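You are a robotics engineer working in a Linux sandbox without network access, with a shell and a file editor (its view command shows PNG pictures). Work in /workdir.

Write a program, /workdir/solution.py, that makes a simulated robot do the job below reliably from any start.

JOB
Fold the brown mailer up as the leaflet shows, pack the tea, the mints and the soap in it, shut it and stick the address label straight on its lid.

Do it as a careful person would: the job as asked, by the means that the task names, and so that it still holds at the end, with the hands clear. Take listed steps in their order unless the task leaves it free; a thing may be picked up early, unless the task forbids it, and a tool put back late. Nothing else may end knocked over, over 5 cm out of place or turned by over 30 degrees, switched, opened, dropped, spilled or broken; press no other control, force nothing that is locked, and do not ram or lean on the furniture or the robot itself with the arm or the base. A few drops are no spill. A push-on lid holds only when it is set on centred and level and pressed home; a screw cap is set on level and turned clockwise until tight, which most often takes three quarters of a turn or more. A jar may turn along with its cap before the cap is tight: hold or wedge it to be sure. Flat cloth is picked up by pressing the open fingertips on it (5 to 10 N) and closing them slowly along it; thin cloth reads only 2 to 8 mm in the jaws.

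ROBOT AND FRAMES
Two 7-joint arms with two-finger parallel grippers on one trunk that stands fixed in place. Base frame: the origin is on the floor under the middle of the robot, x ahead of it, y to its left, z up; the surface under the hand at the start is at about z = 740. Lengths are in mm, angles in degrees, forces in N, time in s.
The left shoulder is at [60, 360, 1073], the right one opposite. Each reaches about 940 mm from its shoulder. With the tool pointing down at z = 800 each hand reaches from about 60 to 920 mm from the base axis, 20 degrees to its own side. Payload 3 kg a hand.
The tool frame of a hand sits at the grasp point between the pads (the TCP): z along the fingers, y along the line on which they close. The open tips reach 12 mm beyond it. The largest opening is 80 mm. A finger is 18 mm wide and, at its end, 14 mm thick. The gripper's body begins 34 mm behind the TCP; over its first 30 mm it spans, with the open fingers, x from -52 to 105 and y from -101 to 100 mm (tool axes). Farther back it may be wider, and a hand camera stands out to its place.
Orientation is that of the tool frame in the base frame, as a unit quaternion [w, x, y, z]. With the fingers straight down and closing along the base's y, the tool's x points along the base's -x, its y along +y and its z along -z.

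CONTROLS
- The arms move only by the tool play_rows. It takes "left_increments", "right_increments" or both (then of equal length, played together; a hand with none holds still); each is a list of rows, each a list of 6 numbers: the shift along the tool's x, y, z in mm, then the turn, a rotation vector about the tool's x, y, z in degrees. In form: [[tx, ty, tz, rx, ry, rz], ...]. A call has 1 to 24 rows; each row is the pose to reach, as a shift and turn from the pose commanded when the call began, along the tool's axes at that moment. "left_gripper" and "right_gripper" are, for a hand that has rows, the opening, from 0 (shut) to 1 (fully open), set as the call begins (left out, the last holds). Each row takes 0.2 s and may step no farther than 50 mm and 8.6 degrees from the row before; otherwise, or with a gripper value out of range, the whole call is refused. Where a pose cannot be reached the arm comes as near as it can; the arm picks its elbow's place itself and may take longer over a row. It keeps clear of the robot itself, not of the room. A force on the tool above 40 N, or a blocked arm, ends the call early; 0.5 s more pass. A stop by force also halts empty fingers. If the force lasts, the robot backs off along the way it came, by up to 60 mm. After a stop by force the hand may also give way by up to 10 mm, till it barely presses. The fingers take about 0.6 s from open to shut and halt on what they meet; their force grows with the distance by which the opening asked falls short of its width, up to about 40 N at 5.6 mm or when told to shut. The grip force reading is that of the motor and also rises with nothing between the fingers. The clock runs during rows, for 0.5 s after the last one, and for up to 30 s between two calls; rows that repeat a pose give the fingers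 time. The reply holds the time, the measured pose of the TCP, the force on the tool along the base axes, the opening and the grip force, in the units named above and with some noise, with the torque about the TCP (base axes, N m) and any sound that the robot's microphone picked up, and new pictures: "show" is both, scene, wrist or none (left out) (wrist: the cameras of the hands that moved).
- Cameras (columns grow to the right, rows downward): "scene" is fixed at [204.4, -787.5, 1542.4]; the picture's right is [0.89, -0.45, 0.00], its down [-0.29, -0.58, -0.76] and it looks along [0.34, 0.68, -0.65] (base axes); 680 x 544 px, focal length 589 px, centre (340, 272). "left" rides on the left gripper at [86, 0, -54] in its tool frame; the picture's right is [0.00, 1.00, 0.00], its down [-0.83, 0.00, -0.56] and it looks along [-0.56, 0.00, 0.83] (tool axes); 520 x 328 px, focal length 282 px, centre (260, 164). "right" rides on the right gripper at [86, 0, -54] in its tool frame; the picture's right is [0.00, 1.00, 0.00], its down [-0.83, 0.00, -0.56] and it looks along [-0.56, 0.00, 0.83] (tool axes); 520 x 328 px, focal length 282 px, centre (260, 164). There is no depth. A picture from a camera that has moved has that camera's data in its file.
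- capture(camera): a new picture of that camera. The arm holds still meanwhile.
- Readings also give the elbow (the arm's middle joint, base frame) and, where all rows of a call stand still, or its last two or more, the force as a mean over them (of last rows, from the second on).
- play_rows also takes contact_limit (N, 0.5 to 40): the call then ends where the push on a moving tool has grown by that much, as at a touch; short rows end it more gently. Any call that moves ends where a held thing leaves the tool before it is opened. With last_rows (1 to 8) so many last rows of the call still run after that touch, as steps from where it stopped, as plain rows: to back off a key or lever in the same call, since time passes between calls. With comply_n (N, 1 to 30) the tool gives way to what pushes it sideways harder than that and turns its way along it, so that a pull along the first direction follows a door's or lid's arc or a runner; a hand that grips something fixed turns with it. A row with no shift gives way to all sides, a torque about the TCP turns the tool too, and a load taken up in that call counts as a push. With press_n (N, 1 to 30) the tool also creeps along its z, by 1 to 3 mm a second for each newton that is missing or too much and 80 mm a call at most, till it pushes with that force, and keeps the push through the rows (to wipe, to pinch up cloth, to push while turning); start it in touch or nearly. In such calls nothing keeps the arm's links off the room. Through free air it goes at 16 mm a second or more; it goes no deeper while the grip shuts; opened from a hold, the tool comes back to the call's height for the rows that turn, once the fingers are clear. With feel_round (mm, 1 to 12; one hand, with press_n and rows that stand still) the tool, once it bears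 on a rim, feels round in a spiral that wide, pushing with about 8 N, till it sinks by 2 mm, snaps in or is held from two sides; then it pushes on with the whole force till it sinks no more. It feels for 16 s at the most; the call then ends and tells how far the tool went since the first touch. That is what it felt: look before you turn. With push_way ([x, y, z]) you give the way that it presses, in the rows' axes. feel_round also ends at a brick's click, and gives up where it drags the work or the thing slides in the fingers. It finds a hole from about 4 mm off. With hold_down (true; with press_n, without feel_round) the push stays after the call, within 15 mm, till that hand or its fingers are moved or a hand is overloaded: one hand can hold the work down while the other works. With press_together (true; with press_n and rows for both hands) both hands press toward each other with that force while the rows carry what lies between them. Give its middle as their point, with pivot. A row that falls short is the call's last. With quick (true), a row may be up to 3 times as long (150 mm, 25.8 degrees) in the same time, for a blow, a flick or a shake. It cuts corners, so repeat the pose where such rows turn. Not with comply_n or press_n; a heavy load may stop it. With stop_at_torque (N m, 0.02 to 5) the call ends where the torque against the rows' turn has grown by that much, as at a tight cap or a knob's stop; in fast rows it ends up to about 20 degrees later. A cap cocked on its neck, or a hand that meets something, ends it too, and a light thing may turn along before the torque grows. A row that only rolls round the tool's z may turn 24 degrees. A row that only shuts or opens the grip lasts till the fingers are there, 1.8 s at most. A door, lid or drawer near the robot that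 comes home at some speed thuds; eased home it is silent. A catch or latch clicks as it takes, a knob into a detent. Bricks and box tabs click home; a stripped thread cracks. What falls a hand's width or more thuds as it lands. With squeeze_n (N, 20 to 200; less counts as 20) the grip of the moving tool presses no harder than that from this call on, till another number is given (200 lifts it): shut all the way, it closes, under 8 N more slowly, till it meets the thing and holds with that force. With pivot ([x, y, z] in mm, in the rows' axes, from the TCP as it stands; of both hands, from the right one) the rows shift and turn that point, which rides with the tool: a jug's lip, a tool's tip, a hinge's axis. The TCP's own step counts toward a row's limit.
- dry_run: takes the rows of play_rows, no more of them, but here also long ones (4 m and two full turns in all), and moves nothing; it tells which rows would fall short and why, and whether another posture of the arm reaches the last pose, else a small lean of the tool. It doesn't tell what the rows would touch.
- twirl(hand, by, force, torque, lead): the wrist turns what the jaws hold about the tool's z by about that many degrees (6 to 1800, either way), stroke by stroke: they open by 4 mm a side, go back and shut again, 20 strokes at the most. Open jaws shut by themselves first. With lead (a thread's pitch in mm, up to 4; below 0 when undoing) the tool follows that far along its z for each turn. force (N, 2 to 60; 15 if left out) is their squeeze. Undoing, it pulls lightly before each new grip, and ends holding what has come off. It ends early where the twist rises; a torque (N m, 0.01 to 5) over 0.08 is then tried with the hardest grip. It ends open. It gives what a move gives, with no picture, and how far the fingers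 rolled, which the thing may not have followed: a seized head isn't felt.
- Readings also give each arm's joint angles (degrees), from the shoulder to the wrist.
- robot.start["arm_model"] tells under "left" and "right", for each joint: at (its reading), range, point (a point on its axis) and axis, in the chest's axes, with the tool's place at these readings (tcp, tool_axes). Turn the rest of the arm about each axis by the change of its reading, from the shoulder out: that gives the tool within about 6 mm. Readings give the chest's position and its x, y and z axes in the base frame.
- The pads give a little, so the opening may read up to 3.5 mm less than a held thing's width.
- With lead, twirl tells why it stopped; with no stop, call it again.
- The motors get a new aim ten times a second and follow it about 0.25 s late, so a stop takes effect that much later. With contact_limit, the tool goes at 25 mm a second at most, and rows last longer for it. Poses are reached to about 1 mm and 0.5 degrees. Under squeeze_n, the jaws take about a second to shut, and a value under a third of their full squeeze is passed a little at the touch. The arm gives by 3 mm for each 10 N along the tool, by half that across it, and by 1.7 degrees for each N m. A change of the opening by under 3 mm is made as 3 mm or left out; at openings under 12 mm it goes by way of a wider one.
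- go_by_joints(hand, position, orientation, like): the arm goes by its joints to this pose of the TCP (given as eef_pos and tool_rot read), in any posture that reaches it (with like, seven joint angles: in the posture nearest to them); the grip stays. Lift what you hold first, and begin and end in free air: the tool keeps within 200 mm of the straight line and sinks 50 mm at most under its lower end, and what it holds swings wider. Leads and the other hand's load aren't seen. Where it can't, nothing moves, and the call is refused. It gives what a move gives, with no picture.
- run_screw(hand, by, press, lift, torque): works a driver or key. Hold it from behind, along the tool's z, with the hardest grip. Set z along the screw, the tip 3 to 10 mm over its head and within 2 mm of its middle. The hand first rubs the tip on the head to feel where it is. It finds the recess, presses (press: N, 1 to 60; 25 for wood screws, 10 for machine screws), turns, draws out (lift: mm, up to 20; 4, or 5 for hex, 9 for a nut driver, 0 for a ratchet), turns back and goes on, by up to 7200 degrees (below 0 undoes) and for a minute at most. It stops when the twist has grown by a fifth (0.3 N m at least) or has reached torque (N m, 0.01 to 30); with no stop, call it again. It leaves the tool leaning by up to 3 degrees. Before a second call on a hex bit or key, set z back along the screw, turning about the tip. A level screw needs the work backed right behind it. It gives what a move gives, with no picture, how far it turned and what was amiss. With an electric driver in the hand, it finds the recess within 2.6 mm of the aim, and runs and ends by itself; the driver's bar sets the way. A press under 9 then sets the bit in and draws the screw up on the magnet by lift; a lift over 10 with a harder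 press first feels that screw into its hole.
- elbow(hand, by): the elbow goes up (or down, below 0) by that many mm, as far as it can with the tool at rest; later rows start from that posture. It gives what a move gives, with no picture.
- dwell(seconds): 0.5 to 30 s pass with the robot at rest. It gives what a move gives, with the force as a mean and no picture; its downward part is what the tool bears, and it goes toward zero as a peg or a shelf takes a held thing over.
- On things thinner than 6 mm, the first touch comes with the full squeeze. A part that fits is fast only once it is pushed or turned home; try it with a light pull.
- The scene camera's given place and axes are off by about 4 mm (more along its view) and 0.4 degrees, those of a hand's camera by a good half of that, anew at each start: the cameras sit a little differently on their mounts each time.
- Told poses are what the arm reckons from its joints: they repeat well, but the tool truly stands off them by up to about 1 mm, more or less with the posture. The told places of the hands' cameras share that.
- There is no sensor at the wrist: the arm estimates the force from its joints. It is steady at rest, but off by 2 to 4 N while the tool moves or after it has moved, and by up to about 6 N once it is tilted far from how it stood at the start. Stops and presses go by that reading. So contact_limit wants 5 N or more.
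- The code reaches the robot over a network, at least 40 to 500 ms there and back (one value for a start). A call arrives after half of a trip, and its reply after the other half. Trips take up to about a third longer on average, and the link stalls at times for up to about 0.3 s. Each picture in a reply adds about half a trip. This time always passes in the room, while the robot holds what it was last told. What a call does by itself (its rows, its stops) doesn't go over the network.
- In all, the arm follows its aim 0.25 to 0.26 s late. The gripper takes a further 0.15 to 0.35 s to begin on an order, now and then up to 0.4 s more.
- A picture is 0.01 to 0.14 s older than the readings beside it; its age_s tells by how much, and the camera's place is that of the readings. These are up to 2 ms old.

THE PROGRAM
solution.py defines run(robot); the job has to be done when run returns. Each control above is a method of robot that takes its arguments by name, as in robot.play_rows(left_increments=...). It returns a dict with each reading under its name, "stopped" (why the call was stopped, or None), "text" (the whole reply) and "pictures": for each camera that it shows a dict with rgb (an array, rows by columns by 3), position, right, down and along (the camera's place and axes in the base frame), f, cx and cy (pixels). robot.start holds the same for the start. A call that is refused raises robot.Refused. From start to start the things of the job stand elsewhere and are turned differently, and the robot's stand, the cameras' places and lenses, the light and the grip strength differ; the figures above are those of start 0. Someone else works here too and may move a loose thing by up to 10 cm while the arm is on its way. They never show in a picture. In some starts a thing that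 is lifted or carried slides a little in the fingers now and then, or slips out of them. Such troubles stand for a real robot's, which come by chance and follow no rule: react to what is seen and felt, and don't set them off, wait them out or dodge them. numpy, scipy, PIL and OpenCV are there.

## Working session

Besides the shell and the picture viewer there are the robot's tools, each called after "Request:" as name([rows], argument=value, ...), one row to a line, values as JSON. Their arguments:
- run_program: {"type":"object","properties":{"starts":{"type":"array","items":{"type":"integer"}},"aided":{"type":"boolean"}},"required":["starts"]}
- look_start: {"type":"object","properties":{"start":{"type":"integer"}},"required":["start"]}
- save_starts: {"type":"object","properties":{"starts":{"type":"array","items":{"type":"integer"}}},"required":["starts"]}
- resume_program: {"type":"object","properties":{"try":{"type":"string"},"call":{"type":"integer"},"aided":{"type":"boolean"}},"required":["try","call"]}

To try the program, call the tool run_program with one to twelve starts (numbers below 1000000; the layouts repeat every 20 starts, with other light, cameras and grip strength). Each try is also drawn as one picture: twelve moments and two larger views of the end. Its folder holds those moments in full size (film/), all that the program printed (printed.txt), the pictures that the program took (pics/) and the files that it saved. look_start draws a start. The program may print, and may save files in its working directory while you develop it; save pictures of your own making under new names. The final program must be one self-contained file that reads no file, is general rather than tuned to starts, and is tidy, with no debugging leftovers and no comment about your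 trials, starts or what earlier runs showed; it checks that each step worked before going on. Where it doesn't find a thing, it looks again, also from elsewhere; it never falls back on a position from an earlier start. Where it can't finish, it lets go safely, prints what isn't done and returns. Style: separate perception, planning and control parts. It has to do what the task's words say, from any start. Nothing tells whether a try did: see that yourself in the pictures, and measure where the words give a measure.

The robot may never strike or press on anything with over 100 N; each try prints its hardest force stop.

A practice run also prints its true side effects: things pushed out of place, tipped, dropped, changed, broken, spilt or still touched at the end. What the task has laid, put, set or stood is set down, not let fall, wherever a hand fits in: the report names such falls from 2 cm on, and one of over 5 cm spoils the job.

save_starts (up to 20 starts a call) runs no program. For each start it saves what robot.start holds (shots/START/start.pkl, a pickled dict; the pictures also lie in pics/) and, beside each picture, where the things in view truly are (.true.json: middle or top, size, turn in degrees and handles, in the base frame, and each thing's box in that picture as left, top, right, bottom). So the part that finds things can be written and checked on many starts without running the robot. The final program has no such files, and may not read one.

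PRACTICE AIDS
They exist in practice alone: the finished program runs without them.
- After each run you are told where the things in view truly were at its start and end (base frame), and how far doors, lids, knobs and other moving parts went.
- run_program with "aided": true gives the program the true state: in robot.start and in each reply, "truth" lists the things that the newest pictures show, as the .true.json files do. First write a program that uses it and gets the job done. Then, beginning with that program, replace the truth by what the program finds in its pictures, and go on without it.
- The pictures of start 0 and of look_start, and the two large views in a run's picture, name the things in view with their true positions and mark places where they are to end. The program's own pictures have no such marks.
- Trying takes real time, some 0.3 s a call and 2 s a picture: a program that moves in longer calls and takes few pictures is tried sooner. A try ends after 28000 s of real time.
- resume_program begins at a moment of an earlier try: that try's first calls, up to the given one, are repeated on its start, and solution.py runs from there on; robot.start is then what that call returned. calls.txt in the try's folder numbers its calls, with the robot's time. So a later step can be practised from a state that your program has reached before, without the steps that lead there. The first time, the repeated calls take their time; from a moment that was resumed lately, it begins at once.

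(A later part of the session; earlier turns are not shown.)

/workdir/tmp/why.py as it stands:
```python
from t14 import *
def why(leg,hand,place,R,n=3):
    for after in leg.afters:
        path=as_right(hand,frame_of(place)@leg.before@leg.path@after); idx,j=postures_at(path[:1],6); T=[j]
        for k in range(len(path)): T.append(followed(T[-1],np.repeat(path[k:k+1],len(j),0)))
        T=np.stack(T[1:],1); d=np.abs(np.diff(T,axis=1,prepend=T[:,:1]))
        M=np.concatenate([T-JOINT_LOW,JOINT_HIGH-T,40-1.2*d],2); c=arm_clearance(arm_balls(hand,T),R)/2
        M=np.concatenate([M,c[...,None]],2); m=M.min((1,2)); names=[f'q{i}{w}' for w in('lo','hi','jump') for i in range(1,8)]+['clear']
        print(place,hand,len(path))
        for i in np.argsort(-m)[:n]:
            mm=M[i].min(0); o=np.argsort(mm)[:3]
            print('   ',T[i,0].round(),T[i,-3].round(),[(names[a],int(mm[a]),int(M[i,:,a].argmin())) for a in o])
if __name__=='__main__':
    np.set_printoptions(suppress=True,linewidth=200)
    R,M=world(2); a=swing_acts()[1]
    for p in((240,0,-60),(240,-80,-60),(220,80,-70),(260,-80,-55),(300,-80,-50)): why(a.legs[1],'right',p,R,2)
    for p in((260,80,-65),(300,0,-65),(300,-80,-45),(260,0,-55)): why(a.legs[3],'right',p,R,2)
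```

```bash
cd /workdir && cat dev/tail.py; cat tmp/sub.py; cat ml; cat mont; ./lg 073 170
```

```text
# ---- development wrapper (not part of the final program)
import sys,pickle,base64,zlib,time,traceback,builtins
STATE=None; STOP=None; TRIES=3
_log=open('log.txt','w')
def log(*a): _log.write(' '.join(str(x) for x in a)+'\n'); _log.flush()
def print(*a): log('PRINT',*a); builtins.print(*a)
np.set_printoptions(precision=1,suppress=True,linewidth=200)
TN={'front':'front wall','back':'back wall','lid':'lid','tuck':'tuck flap'}
for _s,_n in((1,'right'),(-1,'left')):
    TN.update({('ear',_s,-1):_n+' front ear',('ear',_s,1):_n+' back ear',('wall',_s):_n+' outer wall',('rim',_s):_n+' wall top',('lining',_s):_n+' inner wall',('wing',_s):_n+' lid wing'})
class Logged:
    def __init__(s,robot,n=0):
        s.r=robot; s.start=robot.start; s.Refused=robot.Refused; s.n=n; s.T={}; s.take(s.start); s.t=0
    def take(s,r):
        t=r.get('truth') or []
        t=t['things'] if isinstance(t,dict) else t
        for x in t: s.T[x['name'].replace('brown mailer ','')]=dict(x,n=getattr(s,'n',0))
    def changes(s):
        out=[]; old=s.__dict__.setdefault('old',{})
        for k,t in s.T.items():
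            if 'now' in t and abs(t['now']-old.get(k,0))>0.25: old[k]=t['now']; out.append('%s=%s'%(''.join(w[0] for w in k.split()),t['now']))
            elif 'now' not in t and 'centre' in t and k not in TN.values() and k!='inside':
                v=[*t['centre'],t.get('yaw',0)]
                if max(abs(a-b) for a,b in zip(v,old.get(k,[0]*4)))>1.5: old[k]=v; out.append('%s@%s'%(k.split()[-1],','.join('%d'%x for x in v)))
        return ' '.join(out)
    def __getattr__(s,name):
        def call(**kw):
            try: r=getattr(s.r,name)(**kw)
            except s.Refused as e: s.n+=1; log('   #%d REFUSED'%s.n,name,str(e)[:200]); raise
            s.n+=1; s.take(r); s.t=r.get('time',s.t)
            ex=[l for l in r.get('text','').split('\n') if l and not l.startswith(('time','left_','right_','chest','left joints','right joints','stops so far'))]
            if ex and name!='capture': log('   #%d'%s.n,name,' / '.join(ex)[:150])
            if name=='capture':
                c=kw['camera']; p=dict(r['pictures'][c]); p.pop('rgb')
                with open('caps.pkl','ab') as o: pickle.dump((s.n,c,p,r.get('truth')),o)
            else:
                h=kw.get('hand') or ('left' if 'left_increments' in kw else 'right')
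                with open('moves.txt','a') as o: o.write(f"{s.n} {name[:4]} {h[0]} rows={len(kw.get(h+'_increments',[]))} p={r[h+'_eef_pos']} F={r[h+'_wrist_force']} w={r[h+'_grip_width']} g={r[h+'_grip_force']} oF={r[OTHER[h]+'_wrist_force']} q={[round(x) for x in r[h+'_joint angles']]} | {s.changes()}\n")
            return r
        return call
def thing_data(t): return t and (t.place,t.angles,t.lies_on)
def thing_from(base,d): return d and base.like(*d) if d and d[0] is not None else base
def save_state(b,n):
    r=b.room; rep={k:v for k,v in b.arms.reply.items() if k not in('pictures','truth')}
    d=dict(n=n,mailer=thing_data(b.mailer),table=np.packbits(r.inland_map>0),leaflet=np.packbits(r.leaflet_map<0),items={k:thing_data(v) for k,v in r.items.items()},feeder=thing_data(r.feeder),mounts=b.eyes.mounts,reply=rep,aims=b.arms.aims,unsure=b.unsure,
           extra={k:v for k,v in vars(b).items() if isinstance(v,(bool,int,float,str,set))})
    with open('states.pkl','ab') as o: pickle.dump(d,o)
def load_state(d,robot):
    if robot is not None: robot.start=d['reply']
    b=Bench(robot or type('R',(),{'start':d['reply']})); un=lambda k:np.unpackbits(d[k])[:CELLS[...,0].size].reshape(CELLS.shape[:2])>0
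    b.room=Room(un('table'),un('leaflet')); b.room.items={k:thing_from(new_item(k),v) for k,v in d['items'].items()}; b.room.feeder=d['feeder'] and thing_from(new_feeder(),d['feeder'])
    b.mailer=thing_from(MAILER,d['mailer']); b.eyes.mounts.update(d['mounts']); b.arms.aims=d['aims']; b.unsure=d['unsure']; vars(b).update(d['extra']); return b
def compare(r,m,tag,keys=None):
    T={k:t for k,t in r.T.items() if t['n']>=r.n-1}; t=T.get('brown mailer'); err=''
    if t: err='err %s yaw %.1f'%(moved(m.frames()['base'],(0,0,MID))-t['centre'],wrapped(m.place[2]-t['yaw']))
    ab=lambda k:''.join(w[0] for w in TN[k].split())
    A=' '.join('%s=%.0f/%s'%(ab(k),m.angle(k),T[TN[k]].get('now') if TN[k] in T else '?') for k in TN if k in(keys or ()) or (TN[k] in T and abs(T[TN[k]].get('now',0)-m.angle(k))>4))
    log('  #%d %s'%(r.n,tag),m.place,m.lies_on,err,A)
def run(robot):
    d=STATE and pickle.loads(zlib.decompress(base64.b64decode(STATE))); r=Logged(robot,d['n'] if d else 0)
    b=load_state(d,r) if d else Bench(r); G=globals(); t0=time.time()
    def wrap(owner,name,after=None,before=None):
        f=owner[name] if isinstance(owner,dict) else getattr(owner,name)
        def g(*a,**k):
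            if before: before(*a,**k)
            x=f(*a,**k)
            if after: after(x,*a,**k)
            return x
        g.__name__=name
        owner.__setitem__(name,g) if isinstance(owner,dict) else setattr(owner,name,g)
    class Stop(BaseException): pass
    for name in('fold_ear','raise_walls','lock_second_side','fold_wing','set_upright','pack_item','shut_lid','take_label','stick_label'):
        def enter(b,name=name):
            save_state(b,r.n); log('== %s #%d t=%.0f real=%.0f'%(name,r.n,r.t,time.time()-t0))
            if name==STOP: raise Stop
        wrap(G,name,before=enter)
    def fl(x,t,v,c,room):
        if len(v)==1 and c in ITEM_SIZES or c=='white' and x is None: log('   refound #%d'%r.n,c,x and x.place,r.T.get(c,{}).get('centre'),r.T.get(c,{}).get('yaw'))
    wrap(G,'refound',fl)
    wrap(Bench,'survey',lambda x,b:compare(r,b.mailer,'survey'))
    wrap(G,'read_mailer',lambda m,shapes,views,room,hinges:compare(r,m,'look',hinges) if m else log('  #%d look FAILED'%r.n))
    wrap(G,'fit_edges',lambda x,m,v,c,h=(),**k:sys._getframe(2).f_code.co_name.startswith('square') and compare(r,x.thing,'square %.2f %.1f %.1f'%(x.share,x.doubt,x.thing.angle('back')),('back','front',*h)))
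    wrap(Bench,'prepare',lambda x,b,*a,**k:log('  plan',x[0] if not isinstance(x[0],Plan) else x[0].act.subject,''.join(h.name[0] for h in x[1:]),b.mailer.place,'merit %.0f'%merits.get(id(x[1].post),0)))
    merits={}
    wrap(G,'best_plan',lambda p,*a:p and merits.update({id(p.posts[0]):p.merit}))
    wrap(Bench,'slide',before=lambda b,p:log('  slide #%d'%r.n,p.posts[0].hand,'merit %.0f'%p.merit,b.mailer.place,'->',place_of(b.mailer.frame@p.act.subject[0][-1]@np.linalg.inv(p.act.subject[0][0]))))
    wrap(Bench,'pick',lambda x,b,n,hs:log('  picked #%d'%r.n,n,b.load.hand.name,place_of(b.load.hand.frame),r.T.get(n,{}).get('centre'),r.T.get(n,{}).get('yaw'),b.load.hand.opening))
    try: (G.get('experiment') or do_job)(b)
    except Stop: pass
    except Exception: print(traceback.format_exc())
    log('END #%d t=%.0f real=%.0f'%(r.n,r.t,time.time()-t0))
    if r.T:
        for h in HANDS: r.capture(camera=h)
        for k in('brown mailer','inside','lid','tuck flap','address label',*ITEM_SIZES):
            t=r.T.get(k)
            if t and t['n']>=r.n-1: log('   ',k,*[t[x] for x in('centre','yaw','tilt','now','foot_top_z') if x in t])
def sub(f,a,b,n=1):
    f='/workdir/src/'+f if not f.startswith('/') else f
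    s=open(f).read(); assert a in s,(f,a); assert n==0 or s.count(a)==1,('many',f,a); open(f,'w').write(s.replace(a,b))
#!/bin/bash
# ml RUN FROM TO: short listing of moves
awk -v a=${2:-0} -v b=${3:-9999} '$1>=a && $1<=b' /workdir/runs/$1*/moves.txt | sed -E 's/ q=\[[^]]*\]//; s/play //; s/rows=/n/; s/, /,/g' | cut -c1-${4:-190}
#!/usr/bin/env python
import cv2,glob,numpy as np,sys
# mont RUN PATTERN COLS SCALE [LAST] [rot] [x0,y0,x1,y1]
a=sys.argv; F=sorted(glob.glob(f'/workdir/runs/{a[1]}*/pics/*{a[2]}.png'),key=lambda f:int(f.split('/')[-1].split('_')[0])); n=int(a[3]); s=float(a[4])
if len(a)>5: F=eval('F['+a[5]+']') if ':' in a[5] else [F[int(i)] for i in a[5].split(',')]
I=[]
for f in F:
    i=cv2.imread(f)
    if len(a)>7: x0,y0,x1,y1=map(int,a[7].split(',')); i=i[y0:y1,x0:x1]
    if len(a)>6: i=np.ascontiguousarray(np.rot90(i,int(a[6])))
    i=cv2.resize(i,None,fx=s,fy=s,interpolation=cv2.INTER_CUBIC); cv2.putText(i,f.split('/')[-1][:-4],(3,14),0,.45,(0,255,255)); I.append(i)
H=max(i.shape[0] for i in I); W=max(i.shape[1] for i in I); I=[np.pad(i,((0,H-i.shape[0]),(0,W-i.shape[1]),(0,0))) for i in I]
I+=[I[0]*0]*(-len(I)%n); cv2.imwrite('/workdir/tmp/a.png',np.vstack([np.hstack(I[k:k+n]) for k in range(0,len(I),n)]))
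--- 073_start22
  #18 survey [358.5 -54.4 -97.8] base err [ 0.5 -0.4  0.5] yaw 0.2 
== fold_ear #18 t=36 real=41
  plan ('ear', -1, -1) rl [358.5 -54.4 -97.8] merit 11
   #40 REFUSED go_by_joints it found no way there; nothing moved
  #45 look [359.  -54.2 -97.6] base err [ 1.  -0.2 -0.5] yaw 0.4 lfe=95/?
== fold_ear #45 t=99 real=121
  slide #45 right merit 24 [359.  -54.2 -97.6] -> [ 440.    0. -150.]
  #59 look [ 439.3   -1.4 -150.3] base err [ 0.3 -0.4 -0.5] yaw -0.3 
  plan ('ear', 1, -1) rl [ 439.3   -1.4 -150.3] merit 16
  #91 look [ 440.8   -0.6 -150.6] base err [ 0.8 -0.6 -0.5] yaw 0.4 rfe=91/?
== fold_ear #91 t=207 real=260
  plan ('ear', 1, 1) lr [ 440.8   -0.6 -150.6] merit 15
  #116 look [ 440.7   -0.3 -150.5] base err [ 0.7 -0.3 -0.5] yaw -0.5 rbe=95/91.3
== fold_ear #116 t=262 real=331
  plan ('ear', -1, 1) lr [ 440.7   -0.3 -150.5] merit 14
  #146 look [ 440.3   -1.1 -150.8] base err [ 0.3 -1.1 -0.5] yaw 0.2 lbe=94/?
== raise_walls #146 t=327 real=425
   refound #150 tea [477.1 349.7 -45.9] [476.0, 350.0, 750.0] 134.0
  picked #153 tea left [477.1 349.7 -45.9] [476.0, 350.0, 861.0] 134.0 44.7
  #164 look [ 440.3   -1.3 -150.8] base err [ 0.3 -1.3 -0.5] yaw 0.2 
   refound #168 mints [363.9 424.6 165.8] [364.0, 424.0, 749.0] -14.0
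  picked #171 mints left [363.9 424.6 165.8] [363.0, 424.0, 859.0] -14.0 41.5
   #172 REFUSED go_by_joints it found no way there; nothing moved
   #174 REFUSED go_by_joints it found no way there; nothing moved
   #179 play_rows stopped in row 5 (left hand): the force on the tool changed by as much as was asked; the commanded pose now lies on the row's line, as far along as th
  #185 look [ 440.1   -1.2 -150.8] base err [ 0.1 -1.2 -0.5] yaw 0.2 
   refound #189 soap [320.2 245.9  66.7] [320.0, 245.0, 750.0] -113.0
  picked #192 soap left [320.2 245.9  66.7] [319.0, 245.0, 860.0] -114.0 47.7
  #201 look [ 440.3   -1.3 -150.8] base err [ 0.3 -1.3 -0.5] yaw 0.2 
  slide #201 left merit 23 [ 440.3   -1.3 -150.8] -> [ 320.  200. -110.]
  #215 look [ 318.8  199.4 -109.9] base err [ 0.8 -0.6 -0.5] yaw 0.1 
  plan 1 lrlr [ 318.8  199.4 -109.9] merit 10
  #232 square 0.91 0.6 79.5 [ 337.3  195.1 -109.8] back err [ 0.6  0.  -1. ] yaw 0.2 fw=87/86.1 bw=80/80.1
  #243 square 0.94 1.1 90.6 [ 336.4  195.7 -109.9] back err [-0.2 -0.5 -0. ] yaw 0.1 fw=88/92.2 bw=91/90.5 row=1/?
  #246 square 0.94 1.0 87.5 [ 336.5  195.8 -109.9] back err [-0.2 -0.2 -0.1] yaw 0.1 fw=88/92.2 bw=88/87.5 row=1/?
   #259 play_rows heard: click, click
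  #267 look [ 331.9  199.6 -109.9] back err [-1.3  0.7  0. ] yaw 0.1 
== lock_second_side #267 t=583 real=745
  slide #267 left merit 25 [ 331.9  199.6 -109.9] -> [ 360.  240. -100.]
  #280 look [ 361.2  239.6 -100.4] back err [-1.3  0.5  0. ] yaw -0.4 riw=100/91.7
  plan -1 rl [ 361.2  239.6 -100.4] merit 12
   #300 play_rows heard: click, click
  #308 look [ 362.9  240.  -100.5] back err [ 0.4 -0.2  0. ] yaw 0.5 riw=100/91.8
== fold_wing #308 t=675 real=861
  plan 1 lr [ 362.9  240.  -100.5] merit 10
  #331 look [364.  239.4 -99.7] back err [0.6 0.1 0. ] yaw 0.3 riw=100/91.8 rlw=92/?
== fold_wing #331 t=728 real=929
  slide #331 left merit 22 [364.  239.4 -99.7] -> [480. 200. -50.]
  #345 look [480.8 201.9 -50.2] back err [0.1 1.2 0. ] yaw -0.2 riw=100/91.8 lwt=80/89.3 liw=100/90.0
  plan -1 rl [480.8 201.9 -50.2] merit 15
  #370 look [480.7 202.1 -50.4] back err [0.1 1.3 0. ] yaw -0.4 riw=100/91.8 lwt=80/89.3 liw=100/90.0 llw=122/89.7
== set_upright #370 t=825 real=1042
  plan -1 l [480.7 202.1 -50.4] merit 13
  #383 look [567.3 273.9 -50.7] base err [0.3 0.9 0.5] yaw -0.7 lwt=80/88.8 liw=100/90.6
== pack_item #383 t=852 real=1077
  slide #383 right merit 24 [567.3 273.9 -50.7] -> [540. 180.  10.]
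  #395 look [541.  178.4  10.1] base err [ 0.  -0.6  0.5] yaw 0.1 rwt=80/87.6 lwt=80/88.2
  plan lid lr [541.  178.4  10.1] merit 19
  plan tea l [541.  178.4  10.1] merit 25
   refound #398 tea [480.8 630.5 -46.5] [480.0, 631.0, 750.0] 133.0
  picked #401 tea left [480.8 630.5 -46.5] [480.0, 631.0, 860.0] 134.0 44.7
  plan tea l [541.  178.4  10.1] merit 25
  #415 look [541.  178.5  10.3] base err [-0.  -0.5  0.5] yaw 0.3 rwt=80/87.6 lwt=80/88.2
== pack_item #415 t=925 real=1157
  plan mints l [541.  178.5  10.3] merit 19
   refound #419 mints [330.3 630.  166.3] [330.0, 629.0, 749.0] 166.0
  picked #422 mints left [330.3 630.  166.3] [330.0, 629.0, 860.0] 166.0 41.5
  plan mints l [541.  178.5  10.3] merit 19
  #436 look [541.3 178.3  10.3] base err [ 0.3 -0.7  0.5] yaw 0.3 rwt=80/87.6 lwt=80/88.2
== pack_item #436 t=965 real=1195
  plan soap l [541.3 178.3  10.3] merit 25
   refound #439 soap [629.6 629.8  67.7] [630.0, 628.0, 750.0] -112.0
  picked #442 soap left [629.6 629.8  67.7] [628.0, 628.0, 860.0] -112.0 47.7
  plan soap l [541.3 178.3  10.3] merit 25
  #456 look [541.5 178.5  10.3] base err [ 0.5 -0.5  0.5] yaw 0.3 rwt=80/87.6 lwt=80/88.2
== shut_lid #456 t=1006 real=1231
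  plan lid lr [541.5 178.5  10.3] merit 19
  #482 look [542.8 173.7  10.5] base err [-0.2 -0.3  0.5] yaw 0.5 l=92/91.0 tf=90/? rwt=80/87.5 lwt=80/88.2 liw=100/91.2
== take_label #482 t=1073 real=1320
  plan 35 lr [542.8 173.7  10.5] merit 17
== stick_label #495 t=1101 real=1354
  plan 35 lr [542.8 173.7  10.5] merit 17
  #526 look [543.9 175.4  10.7] base err [ 0.9 -0.6  0.5] yaw 0.7 rwt=80/87.5 lwt=80/88.2 liw=100/91.2
END #526 t=1159 real=1462
    brown mailer [543.0, 176.0, 741.0] 10.0 0 [740.0, 743.0]
    inside 10.0
    lid [543.0, 176.0, 804.0] 91.5
    address label [564.0, 179.0, 806.0] -169.0 2 [804.0, 808.0]
    tea [493.0, 159.0, 753.0] 100.0 0 [743.0, 764.0]
    mints [596.0, 177.0, 752.0] 99.0 0 [743.0, 761.0]
    soap [547.0, 170.0, 753.0] 101.0 0 [743.0, 764.0]
--- 073_start23
  #18 survey [326.8  74.2 -96.4] base err [-1.2  0.2  0.5] yaw 0.6 
== fold_ear #18 t=32 real=42
   refound #22 tea [453.2 365.6  58.8] [454.0, 366.0, 750.0] 59.0
  picked #25 tea left [453.2 365.6  58.8] [454.0, 366.0, 861.0] 59.0 44.7
   #31 play_rows stopped in row 5 (left hand): the force on the tool changed by as much as was asked; the commanded pose now lies on the row's line, as far along as th
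  #36 look [326.6  74.  -96.4] base err [-1.4  0.   0.5] yaw 0.6 
   refound #39 mints [532.3 252.1   8.1] [534.0, 253.0, 749.0] -172.0
  picked #42 mints left [532.3 252.1   8.1] [533.0, 253.0, 859.0] -172.0 41.4
  #51 look [326.7  74.  -96.4] base err [-1.3  0.   0.5] yaw 0.6 
  slide #51 left merit 25 [326.7  74.  -96.4] -> [460.  20. -30.]
  #64 look [394.5  66.3 -79. ] base err [-1.5  0.3 -0.5] yaw -0.0 
< truncated lines 220-535 >
...519.2  -4.4 -10.2] base err [-0.8 -1.4  0.5] yaw -0.2 
== stick_label #550 t=1204 real=1493
PRINT stick the label on: the label is lost
  #552 look [519.3  -4.4 -10.2] base err [-0.7 -1.4  0.5] yaw -0.2 
PRINT not done: stick the label on
END #552 t=1204 real=1495
    brown mailer [520.0, -3.0, 741.0] -10.0 0 [740.0, 743.0]
    inside -10.0
    address label [539.0, -7.0, 806.0] 170.0 2 [804.0, 808.0]
    tea [469.0, -2.0, 753.0] -102.0 0 [743.0, 764.0]
    mints [570.0, -23.0, 752.0] 80.0 0 [743.0, 761.0]
    soap [521.0, -16.0, 753.0] -100.0 0 [743.0, 764.0]
--- 073_start34
  #18 survey [411.1 -24.4 -49.6] base err [1.1 0.6 0.5] yaw -0.6 
== fold_ear #18 t=37 real=44
  plan ('ear', 1, -1) lr [411.1 -24.4 -49.6] merit 22
  #43 look [411.2 -24.3 -49.8] base err [1.2 0.7 0.5] yaw 0.2 rfe=94/91.4
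== fold_ear #43 t=102 real=128
  plan ('ear', 1, 1) rl [411.2 -24.3 -49.8] merit 18
  #76 look [410.4 -23.3 -49.5] base err [ 1.4  0.7 -0.5] yaw -0.5 rbe=95/?
== fold_ear #76 t=179 real=233
  plan ('ear', -1, 1) rl [410.4 -23.3 -49.5] merit 16
  #101 look [410.5 -24.5 -49.8] base err [ 1.5  0.5 -0.5] yaw 0.2 lbe=95/?
== fold_ear #101 t=240 real=308
   refound #105 tea [ 356.1  259.8 -119.8] [355.0, 259.0, 750.0] 60.0
  picked #108 tea left [ 356.1  259.8 -119.8] [355.0, 259.0, 860.0] 60.0 44.4
   #114 play_rows stopped in row 5 (left hand): the force on the tool changed by as much as was asked; the commanded pose now lies on the row's line, as far along as th
  #120 look [410.7 -24.7 -49.7] base err [ 1.7  0.3 -0.5] yaw 0.3 
  slide #120 left merit 21 [410.7 -24.7 -49.7] -> [ 380.  -60. -100.]
  #133 look [ 380.7  -60.3 -100. ] base err [ 0.7  0.7 -0.5] yaw -0.0 
  plan ('ear', -1, -1) rl [ 380.7  -60.3 -100. ] merit 17
  #158 look [381.1 -60.7 -99.9] base err [ 1.1  0.3 -0.5] yaw 0.1 lfe=95/?
== raise_walls #158 t=373 real=467
   refound #161 mints [600.9 301.3  68.8] [601.0, 302.0, 749.0] 69.0
  picked #164 mints left [600.9 301.3  68.8] [601.0, 302.0, 858.0] 69.0 41.5
  #172 look [381.1 -60.8 -99.9] base err [ 1.1  0.2 -0.5] yaw 0.1 
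   refound #176 soap [342.9 358.7 -35.4] [342.0, 359.0, 750.0] -35.0
  picked #179 soap left [342.9 358.7 -35.4] [341.0, 359.0, 861.0] -35.0 47.8
  #191 look [381.  -60.8 -99.9] base err [ 1.   0.2 -0.5] yaw 0.1 
  slide #191 right merit 19 [381.  -60.8 -99.9] -> [ 360.  160. -100.]
  #204 look [360.1 160.1 -99.9] base err [ 1.1  0.1 -0.5] yaw 0.1 
  plan 1 lrlr [360.1 160.1 -99.9] merit 15
  #222 square 0.75 0.6 75.1 [385.3 155.6 -99.6] back err [ 1.4 -1.1 -2.1] yaw 0.4 fw=85/84.7 bw=75/76.2
  #236 square 0.98 1.0 90.7 [ 385.1  158.  -100.4] back err [ 0.4 -0.2 -0. ] yaw -0.4 fw=88/87.2 bw=91/91.0 row=0/?
  #239 square 0.87 1.0 88.1 [ 385.1  158.3 -100.4] back err [ 0.5  0.5 -0. ] yaw -0.4 fw=88/89.6 bw=88/88.2 row=0/?
   #251 play_rows heard: click, click
  #261 look [383.6 157.  -99.7] back err [ 1.3 -0.4  0. ] yaw -0.7 
== lock_second_side #261 t=608 real=759
  plan -1 rl [383.6 157.  -99.7] merit 15
   #275 play_rows stopped in row 2 (left hand): the held thing left the tool; the commanded pose is now the measured one
   #283 play_rows heard: click, click
  #291 look [ 383.1  157.4 -100.1] back err [ 1.6 -0.4  0. ] yaw -0.1 
== fold_wing #291 t=673 real=850
  plan 1 lr [ 383.1  157.4 -100.1] merit 13
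  #315 look [383.8 158.2 -99.8] back err [1.4 0.7 0. ] yaw 0.2 rlw=92/?
== fold_wing #315 t=727 real=917
  slide #315 left merit 22 [383.8 158.2 -99.8] -> [380. 100. -70.]
  #327 look [382.  103.1 -70.6] back err [1.  2.6 0. ] yaw -0.6 lwt=80/88.9 liw=100/90.4
  plan -1 rl [382.  103.1 -70.6] merit 18
  #351 look [381.9 102.4 -70.7] back err [1.  1.7 0. ] yaw -0.7 lwt=80/88.9 liw=100/90.4 llw=95/90.5
== set_upright #351 t=820 real=1025
  plan 1 l [381.9 102.4 -70.7] merit 15
  #365 look [487.9 139.8 -71.3] base err [ 1.9 -0.2  0.5] yaw -0.3 lwt=80/88.9 liw=100/90.4
== pack_item #365 t=851 real=1061
  plan lid lr [487.9 139.8 -71.3] merit 10
  plan tea l [487.9 139.8 -71.3] merit 23
   refound #368 tea [ 360.2  630.8 -116.3] [360.0, 630.0, 750.0] -116.0
  picked #371 tea left [ 360.2  630.8 -116.3] [360.0, 630.0, 860.0] -116.0 44.4
  plan tea l [487.9 139.8 -71.3] merit 23
  #384 look [487.7 140.  -71.4] base err [ 1.7 -0.   0.5] yaw -0.4 lwt=80/88.9 liw=100/90.4
== pack_item #384 t=893 real=1104
  plan mints l [487.7 140.  -71.4] merit 18
   refound #387 mints [ 549.3  606.9 -113.1] [550.0, 609.0, 749.0] 68.0
   refound #393 mints [ 550.4  609.5 -111.9] [550.0, 609.0, 749.0] 68.0
   #394 play_rows stopped in row 7 (left hand): the force on the tool changed by as much as was asked; the commanded pose now lies on the row's line, as far along as th
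PRINT pack the mints, soap: stopped in row 7 (left hand): the force on the tool changed by as much as was asked; the commanded pose now lies on the row's line, as far alo
  #400 look [487.8 139.7 -71.4] base err [ 1.8 -0.3  0.5] yaw -0.4 lwt=80/88.9 liw=100/90.4
== pack_item #400 t=925 real=1128
  plan mints l [487.8 139.7 -71.4] merit 18
   refound #403 mints [ 550.4  609.6 -111.8] [550.0, 609.0, 749.0] 68.0
   #404 play_rows stopped in row 7 (left hand): the force on the tool changed by as much as was asked; the commanded pose now lies on the row's line, as far along as th
PRINT pack the mints, soap: stopped in row 7 (left hand): the force on the tool changed by as much as was asked; the commanded pose now lies on the row's line, as far alo
  #410 look [487.6 140.  -71.5] base err [ 1.6 -0.   0.5] yaw -0.5 lwt=80/88.9 liw=100/90.4
== pack_item #410 t=946 real=1143
  plan mints l [487.6 140.  -71.5] merit 18
   refound #413 mints [ 550.2  609.3 -112. ] [550.0, 609.0, 749.0] 68.0
   #414 play_rows stopped in row 7 (left hand): the force on the tool changed by as much as was asked; the commanded pose now lies on the row's line, as far along as th
PRINT pack the mints, soap: stopped in row 7 (left hand): the force on the tool changed by as much as was asked; the commanded pose now lies on the row's line, as far alo
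  #420 look [487.7 139.7 -71.4] base err [ 1.7 -0.3  0.5] yaw -0.4 lwt=80/88.9 liw=100/90.4
PRINT not done: pack the mints, soap
PRINT not done: shut the lid
PRINT not done: take the label
PRINT not done: stick the label on
END #420 t=968 real=1159
    brown mailer [486.0, 140.0, 741.0] -71.0 0 [740.0, 743.0]
    inside -71.0
    lid [544.0, 160.0, 866.0] -0.3
    tuck flap [544.0, 160.0, 955.0] 0.2
    address label [574.0, -381.0, 815.0] -80.0 0 [814.0, 816.0]
    tea [464.0, 186.0, 753.0] 18.0 0 [743.0, 764.0]
    mints [550.0, 609.0, 749.0] 68.0 0 [740.0, 758.0]
    soap [477.0, 632.0, 750.0] -35.0 0 [740.0, 761.0]
--- 073_start37
  #18 survey [ 558.1   51.1 -153.7] base err [ 0.1 -0.9  0.5] yaw 0.3 
== fold_ear #18 t=30 real=38
  plan ('ear', -1, -1) rl [ 558.1   51.1 -153.7] merit 25
  #39 look [ 558.3   51.3 -153.7] base err [ 0.3 -0.7 -0.5] yaw 0.3 lfe=93/90.3
== fold_ear #39 t=76 real=99
  plan ('ear', 1, 1) lr [ 558.3   51.3 -153.7] merit 21
  #62 look [ 558.1   51.9 -153.2] base err [ 1.1 -1.1 -0.5] yaw -0.2 rbe=93/?
== fold_ear #62 t=121 real=168
  plan ('ear', 1, -1) rl [ 558.1   51.9 -153.2] merit 16
  #94 look [ 559.2   52.3 -153.5] base err [ 1.2 -0.7 -0.5] yaw -0.5 rfe=92/?
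== fold_ear #94 t=180 real=250
  slide #94 left merit 25 [ 559.2   52.3 -153.5] -> [540.  20. 150.]
  #108 look [540.4  20.3 149.9] base err [-0.6 -0.7 -0.5] yaw -0.1 
  plan ('ear', -1, 1) lr [540.4  20.3 149.9] merit 25
  #129 look [540.2  20.4 149.8] base err [-0.8 -0.6 -0.5] yaw -0.2 lbe=92/?
== raise_walls #129 t=251 real=344
   refound #132 soap [467.7 257.7 -15. ] [467.0, 258.0, 750.0] -15.0
  picked #135 soap left [467.7 257.7 -15. ] [467.0, 258.0, 861.0] -15.0 47.5
   #139 play_rows stopped in row 5 (left hand): the force on the tool changed by as much as was asked; the commanded pose now lies on the row's line, as far along as th
  #144 look [540.2  20.3 149.8] base err [-0.8 -0.7 -0.5] yaw -0.2 
  slide #144 right merit 19 [540.2  20.3 149.8] -> [360.  -0. -90.]
  #159 look [359.2   0.4 -90.1] base err [ 0.2 -0.6 -0.5] yaw -0.1 
  plan -1 rlrl [359.2   0.4 -90.1] merit 14
  #176 square 0.98 0.5 87.7 [360.5  -0.  -90. ] back err [ 0.5  1.  -0.1] yaw 0.0 fw=80/80.3 bw=88/88.0
  #188 square 0.95 1.0 89.4 [360.7  -0.8 -90.2] back err [ 1.5  0.  -0. ] yaw -0.2 fw=88/92.2 bw=89/89.6 low=-0/?
  #191 square 0.95 1.0 87.7 [360.6  -0.7 -90.2] back err [ 0.6  0.  -0.1] yaw -0.2 fw=88/92.2 bw=88/88.0 low=-0/?
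   #196 play_rows stopped in row 3 (left hand): the held thing left the tool; the commanded pose is now the measured one
  #249 look [380.4  -2.8 -89.7] back err [2.  0.3 0.4] yaw -0.7 fw=76/? bw=48/? low=133/48.9 lwt=-4/45.7 liw=-6/61.7
== raise_walls #249 t=467 real=666
  slide #249 left merit 25 [380.4  -2.8 -89.7] -> [360.   0. -90.]
  #260 look [354.4  -1.3 -88.3] back err [4.  1.3 2.4] yaw -0.3 low=133/48.4 lwt=-4/45.6 liw=-6/61.7
  plan 1 lrlr [354.4  -1.3 -88.3] merit 15
  #278 square 0.93 0.8 70.9 [384.1  -2.3 -88.4] back err [ 0.5 -1.1 -1.4] yaw -0.4 fw=77/77.1 bw=71/70.2
   #279 play_rows stopped in row 11 (right hand): the force on the tool changed by as much as was asked; the commanded pose now lies on the row's line, as far along as 
  #290 square 0.87 0.7 79.6 [385.1  -0.5 -88.5] back err [-0.5 -0.2 -0. ] yaw -0.5 fw=88/92.2 bw=80/79.9 rbe=90/85.1 row=1/? low=133/48.4 lwt=-4/46.4 liw=-6/64.7
  #293 square 0.86 0.8 88.9 [385.4  -0.8 -88.4] back err [ 0.6 -0.1 -0. ] yaw -0.4 fw=88/92.2 bw=89/88.9 rbe=90/85.1 row=0/? low=133/48.4 lwt=-4/46.4 liw=-6/64.7
  #296 square 0.86 0.8 87.9 [385.3  -0.8 -88.4] back err [-0.5 -0.1 -0. ] yaw -0.4 fw=88/92.2 bw=88/88.2 row=1/? low=133/48.4 lwt=-4/46.4 liw=-6/64.7
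  #343 look [ 421.8   16.2 -104.7] back err [ 1.1 -0.1 -0.2] yaw 0.3 fw=56/? bw=49/? row=133/50.8 rwt=2/36.3 riw=2/70.9 low=133/42.6 lwt=-4/46.4 liw=-6/64.6
== raise_walls #343 t=621 real=904
  slide #343 left merit 24 [ 421.8   16.2 -104.7] -> [ 320.   40. -110.]
  #356 look FAILED
  #372 look [357.5  -7.9 -71.2] back err [3.4 0.9 1.8] yaw -0.2 row=133/50.5 rwt=2/36.2 riw=2/70.6 low=133/41.0 lwt=-4/47.1 liw=-6/65.1
  slide #372 left merit 25 [357.5  -7.9 -71.2] -> [ 320.   40. -110.]
  #385 look FAILED
  #401 look FAILED
PRINT raise the walls: the mailer is not to be made out
  #403 look FAILED
  #419 look FAILED
PRINT not done: raise the walls
PRINT not done: lock the second side wall
PRINT not done: fold 2 of the wings
PRINT not done: set the box upright
PRINT not done: pack the tea, mints, soap
PRINT not done: shut the lid
PRINT not done: take the label
PRINT not done: stick the label on
END #419 t=781 real=1063
    brown mailer [363.0, -13.0, 786.0] -65.0 46 [741.0, 831.0]
    inside -65.0
    address label [467.0, -412.0, 815.0] -104.0 0 [814.0, 816.0]
    tea [604.0, 303.0, 750.0] -15.0 0 [740.0, 761.0]
    mints [441.0, 345.0, 749.0] 57.0 0 [740.0, 758.0]
    soap [480.0, 599.0, 750.0] 165.0 0 [740.0, 761.0]
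--- 073_start39
  #18 survey [ 536.9  -46.  -115.8] base err [1.9 0.  0.5] yaw 0.2 
== fold_ear #18 t=31 real=45
  plan ('ear', -1, -1) rl [ 536.9  -46.  -115.8] merit 25
  #41 look [ 537.4  -46.5 -115.7] base err [ 2.4 -0.5 -0.5] yaw 0.3 lfe=95/?
== fold_ear #41 t=87 real=113
  plan ('ear', 1, 1) lr [ 537.4  -46.5 -115.7] merit 25
  #62 look [ 537.2  -46.5 -115.5] base err [ 2.2 -0.5 -0.5] yaw 0.5 rbe=94/90.3
== fold_ear #62 t=132 real=177
   refound #65 soap [475.4 239.2  70.3] [475.0, 239.0, 750.0] 70.0
  picked #68 soap left [475.4 239.2  70.3] [475.0, 239.0, 861.0] 70.0 47.7
  #76 look [ 537.3  -46.3 -115.5] base err [ 2.3 -0.3 -0.5] yaw 0.5 
  slide #76 left merit 25 [ 537.3  -46.3 -115.5] -> [520. -40. -90.]
  #87 look [520.3 -40.7 -89.5] base err [ 2.3  0.3 -0.5] yaw 0.5 
  plan ('ear', -1, 1) rl [520.3 -40.7 -89.5] merit 20
  #108 look [520.4 -40.4 -89.8] base err [ 1.4  0.6 -0.5] yaw 0.2 lbe=94/?
== fold_ear #108 t=231 real=289
  plan ('ear', 1, -1) lr [520.4 -40.4 -89.8] merit 17
  #131 look [521.  -40.6 -90.1] base err [ 2.  -0.6 -0.5] yaw -0.1 rfe=93/89.8
== raise_walls #131 t=281 real=352
  slide #131 right merit 21 [521.  -40.6 -90.1] -> [360.  -0. -90.]
  #144 look [360.7  -2.9 -89.4] base err [ 1.7 -0.9 -0.5] yaw 0.6 
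  plan 1 lrlr [360.7  -2.9 -89.4] merit 15
  #161 square 0.96 0.6 88.5 [363.   -4.2 -89.3] back err [ 1.9 -0.4 -0. ] yaw -0.3 fw=77/77.9 bw=88/88.4
  #173 square 0.76 1.2 86.2 [361.9  -2.4 -88.6] back err [-2.7  2.  -0.1] yaw 0.4 fw=88/92.2 bw=86/89.6 row=0/?
  #176 square 0.76 1.2 88.0 [362.   -2.4 -88.6] back err [-3.7  2.  -0. ] yaw 0.4 fw=88/92.2 bw=88/91.8 row=0/?
  #223 look [389.8  -0.6 -89.3] back err [ 3.7 -0.4  0.6] yaw -0.3 fw=88/? bw=49/? row=-1/0.5 rwt=24/35.2 riw=13/-0.1
== raise_walls #223 t=439 real=588
  plan -1 rlrl [389.8  -0.6 -89.3] merit 11
  #242 square 0.92 0.8 69.8 [420.5   2.1 -89.6] back err [ 1.8  2.4 -0.8] yaw 0.4 fw=86/65.7 bw=70/69.4
   #243 play_rows stopped in row 11 (left hand): the held thing left the tool; the commanded pose is now the measured one
  #256 square 0.39 2.6 83.3 [427.9  -3.2 -89.1] back err [43.2 -2.3 18.6] yaw 0.9 fw=88/51.5 bw=83/42.9 rwt=24/35.1 low=-1/?
PRINT raise the walls: the walls are not to be made out
  #268 look [424.9   0.2 -89.9] back err [3.2 0.2 0.2] yaw 0.1 fw=50/? bw=44/? rwt=24/35.1 riw=13/-0.1
== raise_walls #268 t=528 real=691
  slide #268 left merit 25 [424.9   0.2 -89.9] -> [ 320.   40. -110.]
  #281 look [ 320.    38.  -109.5] back err [ 2.3 -1.8  0.2] yaw 0.5 riw=13/-0.1
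  plan -1 rlrl [ 320.    38.  -109.5] merit 11
  #301 square 0.95 0.7 80.1 [ 335.4   31.2 -109.1] back err [ 2.5 -0.5  0.1] yaw -0.1 fw=75/92.2 bw=80/80.1
   #302 play_rows stopped in row 7 (left hand): the force on the tool changed by as much as was asked; the commanded pose now lies on the row's line, as far along as th
  #315 square 0.94 0.8 85.1 [ 333.3   32.2 -109. ] back err [ 0.4 -0.1 -0.2] yaw 0.0 fw=88/92.2 bw=85/85.6 rwt=24/35.0 low=1/?
  #318 square 0.89 0.8 88.1 [ 333.3   31.9 -109. ] back err [ 0.5 -0.4 -0. ] yaw 0.0 fw=88/92.2 bw=88/88.8 rwt=24/35.0 low=1/?
   #324 play_rows stopped in row 2 (left hand): the held thing left the tool; the commanded pose is now the measured one
   #327 play_rows stopped in row 2 (left hand): the held thing left the tool; the commanded pose is now the measured one
  #370 look [ 361.9   19.2 -109.9] back err [ 2.8 -1.  -0.1] yaw 0.1 fw=64/? bw=49/? rwt=24/35.0 riw=13/-0.1 low=111/50.7 lwt=7/38.9 liw=1/68.1
PRINT not done: raise the walls
PRINT not done: lock the second side wall
PRINT not done: fold 2 of the wings
PRINT not done: set the box upright
PRINT not done: pack the tea, mints, soap
PRINT not done: shut the lid
PRINT not done: take the label
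PRINT not done: stick the label on
END #370 t=724 real=991
    brown mailer [379.0, 13.0, 788.0] -110.0 49 [741.0, 835.0]
    inside -110.0
    address label [499.0, -409.0, 815.0] -92.0 0 [814.0, 816.0]
    tea [669.0, 298.0, 750.0] -90.0 0 [740.0, 761.0]
    mints [578.0, 339.0, 749.0] -113.0 0 [740.0, 758.0]
    soap [480.0, 629.0, 750.0] 70.0 0 [740.0, 761.0]
```

```bash
cd /workdir && ./pm 073_start34 386 396 200; ./pm 073_start34 402 405 200; ./pm 073_start34 367 371 200; grep -n "^39[2-4]\|^36[7-9]" runs/073_start34/moves.txt | sed -E 's/.*(q=\[[^]]*\]).*/\1/'; echo; ./ml 073_start30 320 330 220; grep -n "^32[3-7] " runs/073_start30/moves.txt | sed -E 's/.*(q=\[[^]]*\]).*/\1/'; grep -n "fold_wing" -A4 runs/073_start30/log.txt | cut -c1-200
```

```text
386 l n3 p=[600.3,631.7,797.0] F=[0.6,-1.5,1.3] w=64.3 g=0.1 | mints@561,614,749,68
388 l n3 p=[600.0,632.0,907.1] F=[1.0,-1.9,1.9] w=64.3 g=0.1 | mints@550,609,749,68
391 go_b l n0 p=[549.5,605.6,867.1] F=[-0.3,-1.0,0.1] w=64.3 g=0.0 | 
392 l n3 p=[549.6,604.6,797.2] F=[-1.0,-1.5,0.4] w=64.3 g=0.1 | 
394 l n9 p=[550.0,606.8,774.6] F=[0.9,-2.4,2.1] w=64.3 g=0.0 | 
395 l n3 p=[549.9,606.8,774.7] F=[1.5,-3.3,1.5] w=76.3 g=0.1 | 
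396 l n4 p=[544.5,595.6,833.2] F=[0.2,-1.7,-1.4] w=76.3 g=0.1 | 

402 l n3 p=[550.1,604.7,796.3] F=[0.0,-2.7,0.6] w=64.3 g=0.1 | 
404 l n9 p=[550.4,605.9,774.6] F=[0.9,-1.1,1.1] w=64.3 g=0.1 | 
405 l n3 p=[549.9,606.5,774.5] F=[0.4,-1.6,1.0] w=76.3 g=0.1 | 

367 l n3 p=[361.7,631.7,800.7] F=[-0.3,-2.7,1.7] w=68.4 g=0.1 | 
369 l n9 p=[361.6,632.4,760.2] F=[0.6,-2.2,1.4] w=68.4 g=0.0 | 
370 l n4 p=[361.8,632.2,760.4] F=[0.0,-2.4,1.5] w=44.4 g=19.9 | 
371 l n5 p=[361.1,632.4,869.7] F=[0.2,-1.8,0.3] w=44.4 g=19.5 | tea@360,630,860,-116

q=[-46, 15, 3, 147, 7, 30, -166]
q=[-46, 22, 3, 145, 7, 24, -166]
q=[-39, 28, 10, 130, -42, 18, 78]
q=[-37, 31, 7, 128, -44, 16, 79]

320 r n3 p=[360.4,0.5,905.7] F=[2.0,-2.5,2.1] w=80.0 g=0.1 oF=[-0.8,-0.9,0.9] | 
322 r n2 p=[360.1,-0.0,886.2] F=[1.5,-1.6,2.2] w=80.0 g=0.0 oF=[-1.7,-0.4,1.3] | 
323 r n5 p=[359.9,0.0,880.2] F=[1.5,-0.9,3.2] w=80.0 g=0.1 oF=[-1.3,-0.3,1.5] | 
324 r n6 p=[359.8,0.1,879.7] F=[0.9,-6.5,23.5] w=80.0 g=0.0 oF=[-1.5,-0.3,1.6] | fw=91.2
325 go_b l n0 p=[533.9,312.9,900.3] F=[0.1,0.3,1.0] w=23.8 g=0.1 oF=[0.8,-7.0,24.7] | 
326 go_b l n0 p=[410.2,229.8,851.3] F=[-0.3,0.8,-0.5] w=23.8 g=0.1 oF=[1.0,0.2,0.2] | mailer@336,40,803,-84 lwt=88.8 liw=90.6
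327 r n3 p=[359.6,0.8,880.0] F=[-0.6,-1.9,4.0] w=80.0 g=0.0 oF=[-2.5,-0.6,-1.2] | 
328 r n4 p=[339.1,-0.3,936.3] F=[2.4,-0.5,-0.9] w=80.0 g=0.0 oF=[-2.7,-0.4,-2.1] | 
329 r n2 p=[339.0,0.2,970.8] F=[1.4,-0.5,0.5] w=80.0 g=0.2 oF=[-2.8,-0.3,-1.9] | 
330 l n3 p=[410.8,227.5,851.7] F=[-2.9,-0.3,-2.0] w=35.8 g=0.1 oF=[2.4,-0.3,0.9] | 
q=[-30, 31, 80, 144, -78, 45, -70]
q=[-30, 31, 79, 144, -78, 45, -70]
q=[-36, 12, 48, 135, -43, 53, -115]
q=[-42, 32, 71, 140, -53, 76, -100]
q=[-30, 30, 80, 144, -78, 45, -70]
46:== fold_wing #306 t=672 real=851
47-  slide #306 right merit 25 [ 240.5   78.6 -140.5] -> [280.  40. -90.]
48-  #317 look [282.2  39.4 -89.6] back err [ 0.7 -1.1  0. ] yaw 0.4 lwt=80/88.6 liw=100/90.8
49-  plan -1 rl [282.2  39.4 -89.6] merit 15
50-   #326 go_by_joints stopped (right hand): the force on the tool passed its limit at 64 N (the readings are from after the stop); the commanded pose is now the measured on
--
53:== fold_wing #338 t=738 real=927
54-  plan 1 lr [276.   31.8 -84.1] merit 13
55-  #363 look [276.2  32.6 -83.7] back err [ 0.4 -0.6  0. ] yaw 0.3 rlw=93/? lwt=80/88.8 liw=100/90.6
56:== fold_wing #363 t=794 real=991
57-  plan -1 rl [276.2  32.6 -83.7] merit 9
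58-  #388 look [276.8  33.4 -84. ] back err [-0.  -0.2  0. ] yaw -0.0 lwt=80/88.8 liw=100/90.6 llw=94/90.3
59-== set_upright #388 t=848 real=1058
60-  plan 1 l [276.8  33.4 -84. ] merit 14
```

```bash
cd /workdir && cat tmp/t25.py | head -30; grep -n "pack_item\|shut_lid\|take_label\|plan lid\|slide" runs/073_start28/log.txt | tail -14 | cut -c1-160; sed -n 1,32p runs/073_start23/log.txt | grep -v "refound\|picked\|stopped" | cut -c1-120
```

```text
from why import *
import solution as S
np.set_printoptions(suppress=True,linewidth=200,precision=0)
P0=S.PARKED.copy(); ab=S.arm_balls
for idle in([-3,-23,0,134,0,69,-93],[-3,-30,0,110,0,69,-93],[-25,-30,0,115,0,69,-93],[-35,-23,0,134,0,69,-93]):
    S.arm_balls=lambda h,j:ab(h,vec(*idle)[None] if j.shape==(1,7) and (j==P0).all() else j)
    print(idle,tool_pose('right',vec(*idle))[:3,3])
    for s in (2,8,10,17,19,7,14):
        R,M=world(s); print('  ',s,[(p.act.subject,p.posts[0].hand[0],int(p.posts[0].after[0,0]),int(p.merit)) for p in label_picks(R)])
13:  slide #92 left merit 19 [ 439.   134.3 -173. ] -> [ 440.   80. -150.]
25:  slide #173 right merit 25 [ 442.7   79.5 -150.2] -> [ 360.  160. -110.]
35:  slide #241 right merit 25 [ 375.   158.6 -108.6] -> [ 260.  140. -120.]
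41:  slide #285 left merit 19 [ 260.6  138.7 -120.6] -> [300.  20. -90.]
51:== pack_item #363 t=702 real=915
52:  slide #363 left merit 7 [415.8  21.6 -89.8] -> [ 540.   60. -160.]
54:  plan lid rl [ 541.5   61.4 -159.6] merit 15
60:== pack_item #396 t=784 real=1025
67:== pack_item #419 t=818 real=1060
73:== shut_lid #443 t=857 real=1102
74:  plan lid rl [ 541.2   61.1 -159.3] merit 15
76:== take_label #467 t=918 real=1186
79:== take_label #469 t=918 real=1189
82:== take_label #471 t=918 real=1192
  #18 survey [326.8  74.2 -96.4] base err [-1.2  0.2  0.5] yaw 0.6 
== fold_ear #18 t=32 real=42
  #36 look [326.6  74.  -96.4] base err [-1.4  0.   0.5] yaw 0.6 
  #51 look [326.7  74.  -96.4] base err [-1.3  0.   0.5] yaw 0.6 
  slide #51 left merit 25 [326.7  74.  -96.4] -> [460.  20. -30.]
  #64 look [394.5  66.3 -79. ] base err [-1.5  0.3 -0.5] yaw -0.0 
  slide #64 left merit 25 [394.5  66.3 -79. ] -> [460.  20. -30.]
  #77 look [415.2  57.8 -68. ] base err [-0.8 -0.2 -0.5] yaw 0.0 
  slide #77 left merit 25 [415.2  57.8 -68. ] -> [460.  20. -30.]
  #88 look [425.2  44.9 -57.4] base err [-1.8 -0.1 -0.5] yaw 0.6 
  slide #88 left merit 25 [425.2  44.9 -57.4] -> [460.  20. -30.]
  #98 look [431.9  39.9 -54. ] base err [-1.1 -0.1 -0.5] yaw 0.0 
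  slide #98 left merit 25 [431.9  39.9 -54. ] -> [460.  20. -30.]
  #108 look [440.8  32.6 -47.1] base err [-1.2  0.6 -0.5] yaw -0.1 
  slide #108 left merit 25 [440.8  32.6 -47.1] -> [460.  20. -30.]
  #118 look [445.5  30.7 -44.7] base err [-1.5  0.7 -0.5] yaw 0.3 
PRINT fold 4 of the ears: no place found at which the arms can do the next step
  #120 look [445.5  30.8 -44.7] base err [-1.5  0.8 -0.5] yaw 0.3 
== fold_ear #120 t=237 real=278
  plan ('ear', 1, -1) lr [445.5  30.8 -44.7] merit 25
  #145 look [445.6  31.  -44.9] base err [-1.4  1.  -0.5] yaw 0.1 rfe=93/?
== fold_ear #145 t=288 real=343
  plan ('ear', -1, 1) rl [445.6  31.  -44.9] merit 19
  #176 look [445.1  30.6 -44.9] base err [-0.9  0.6 -0.5] yaw 0.1 lbe=94/90.6
== fold_ear #176 t=351 real=433
  plan ('ear', 1, 1) rl [445.1  30.6 -44.9] merit 18
  #207 look [444.1  31.6 -44.4] base err [-0.9  0.6  0.5] yaw -0.4 rbe=94/?
```

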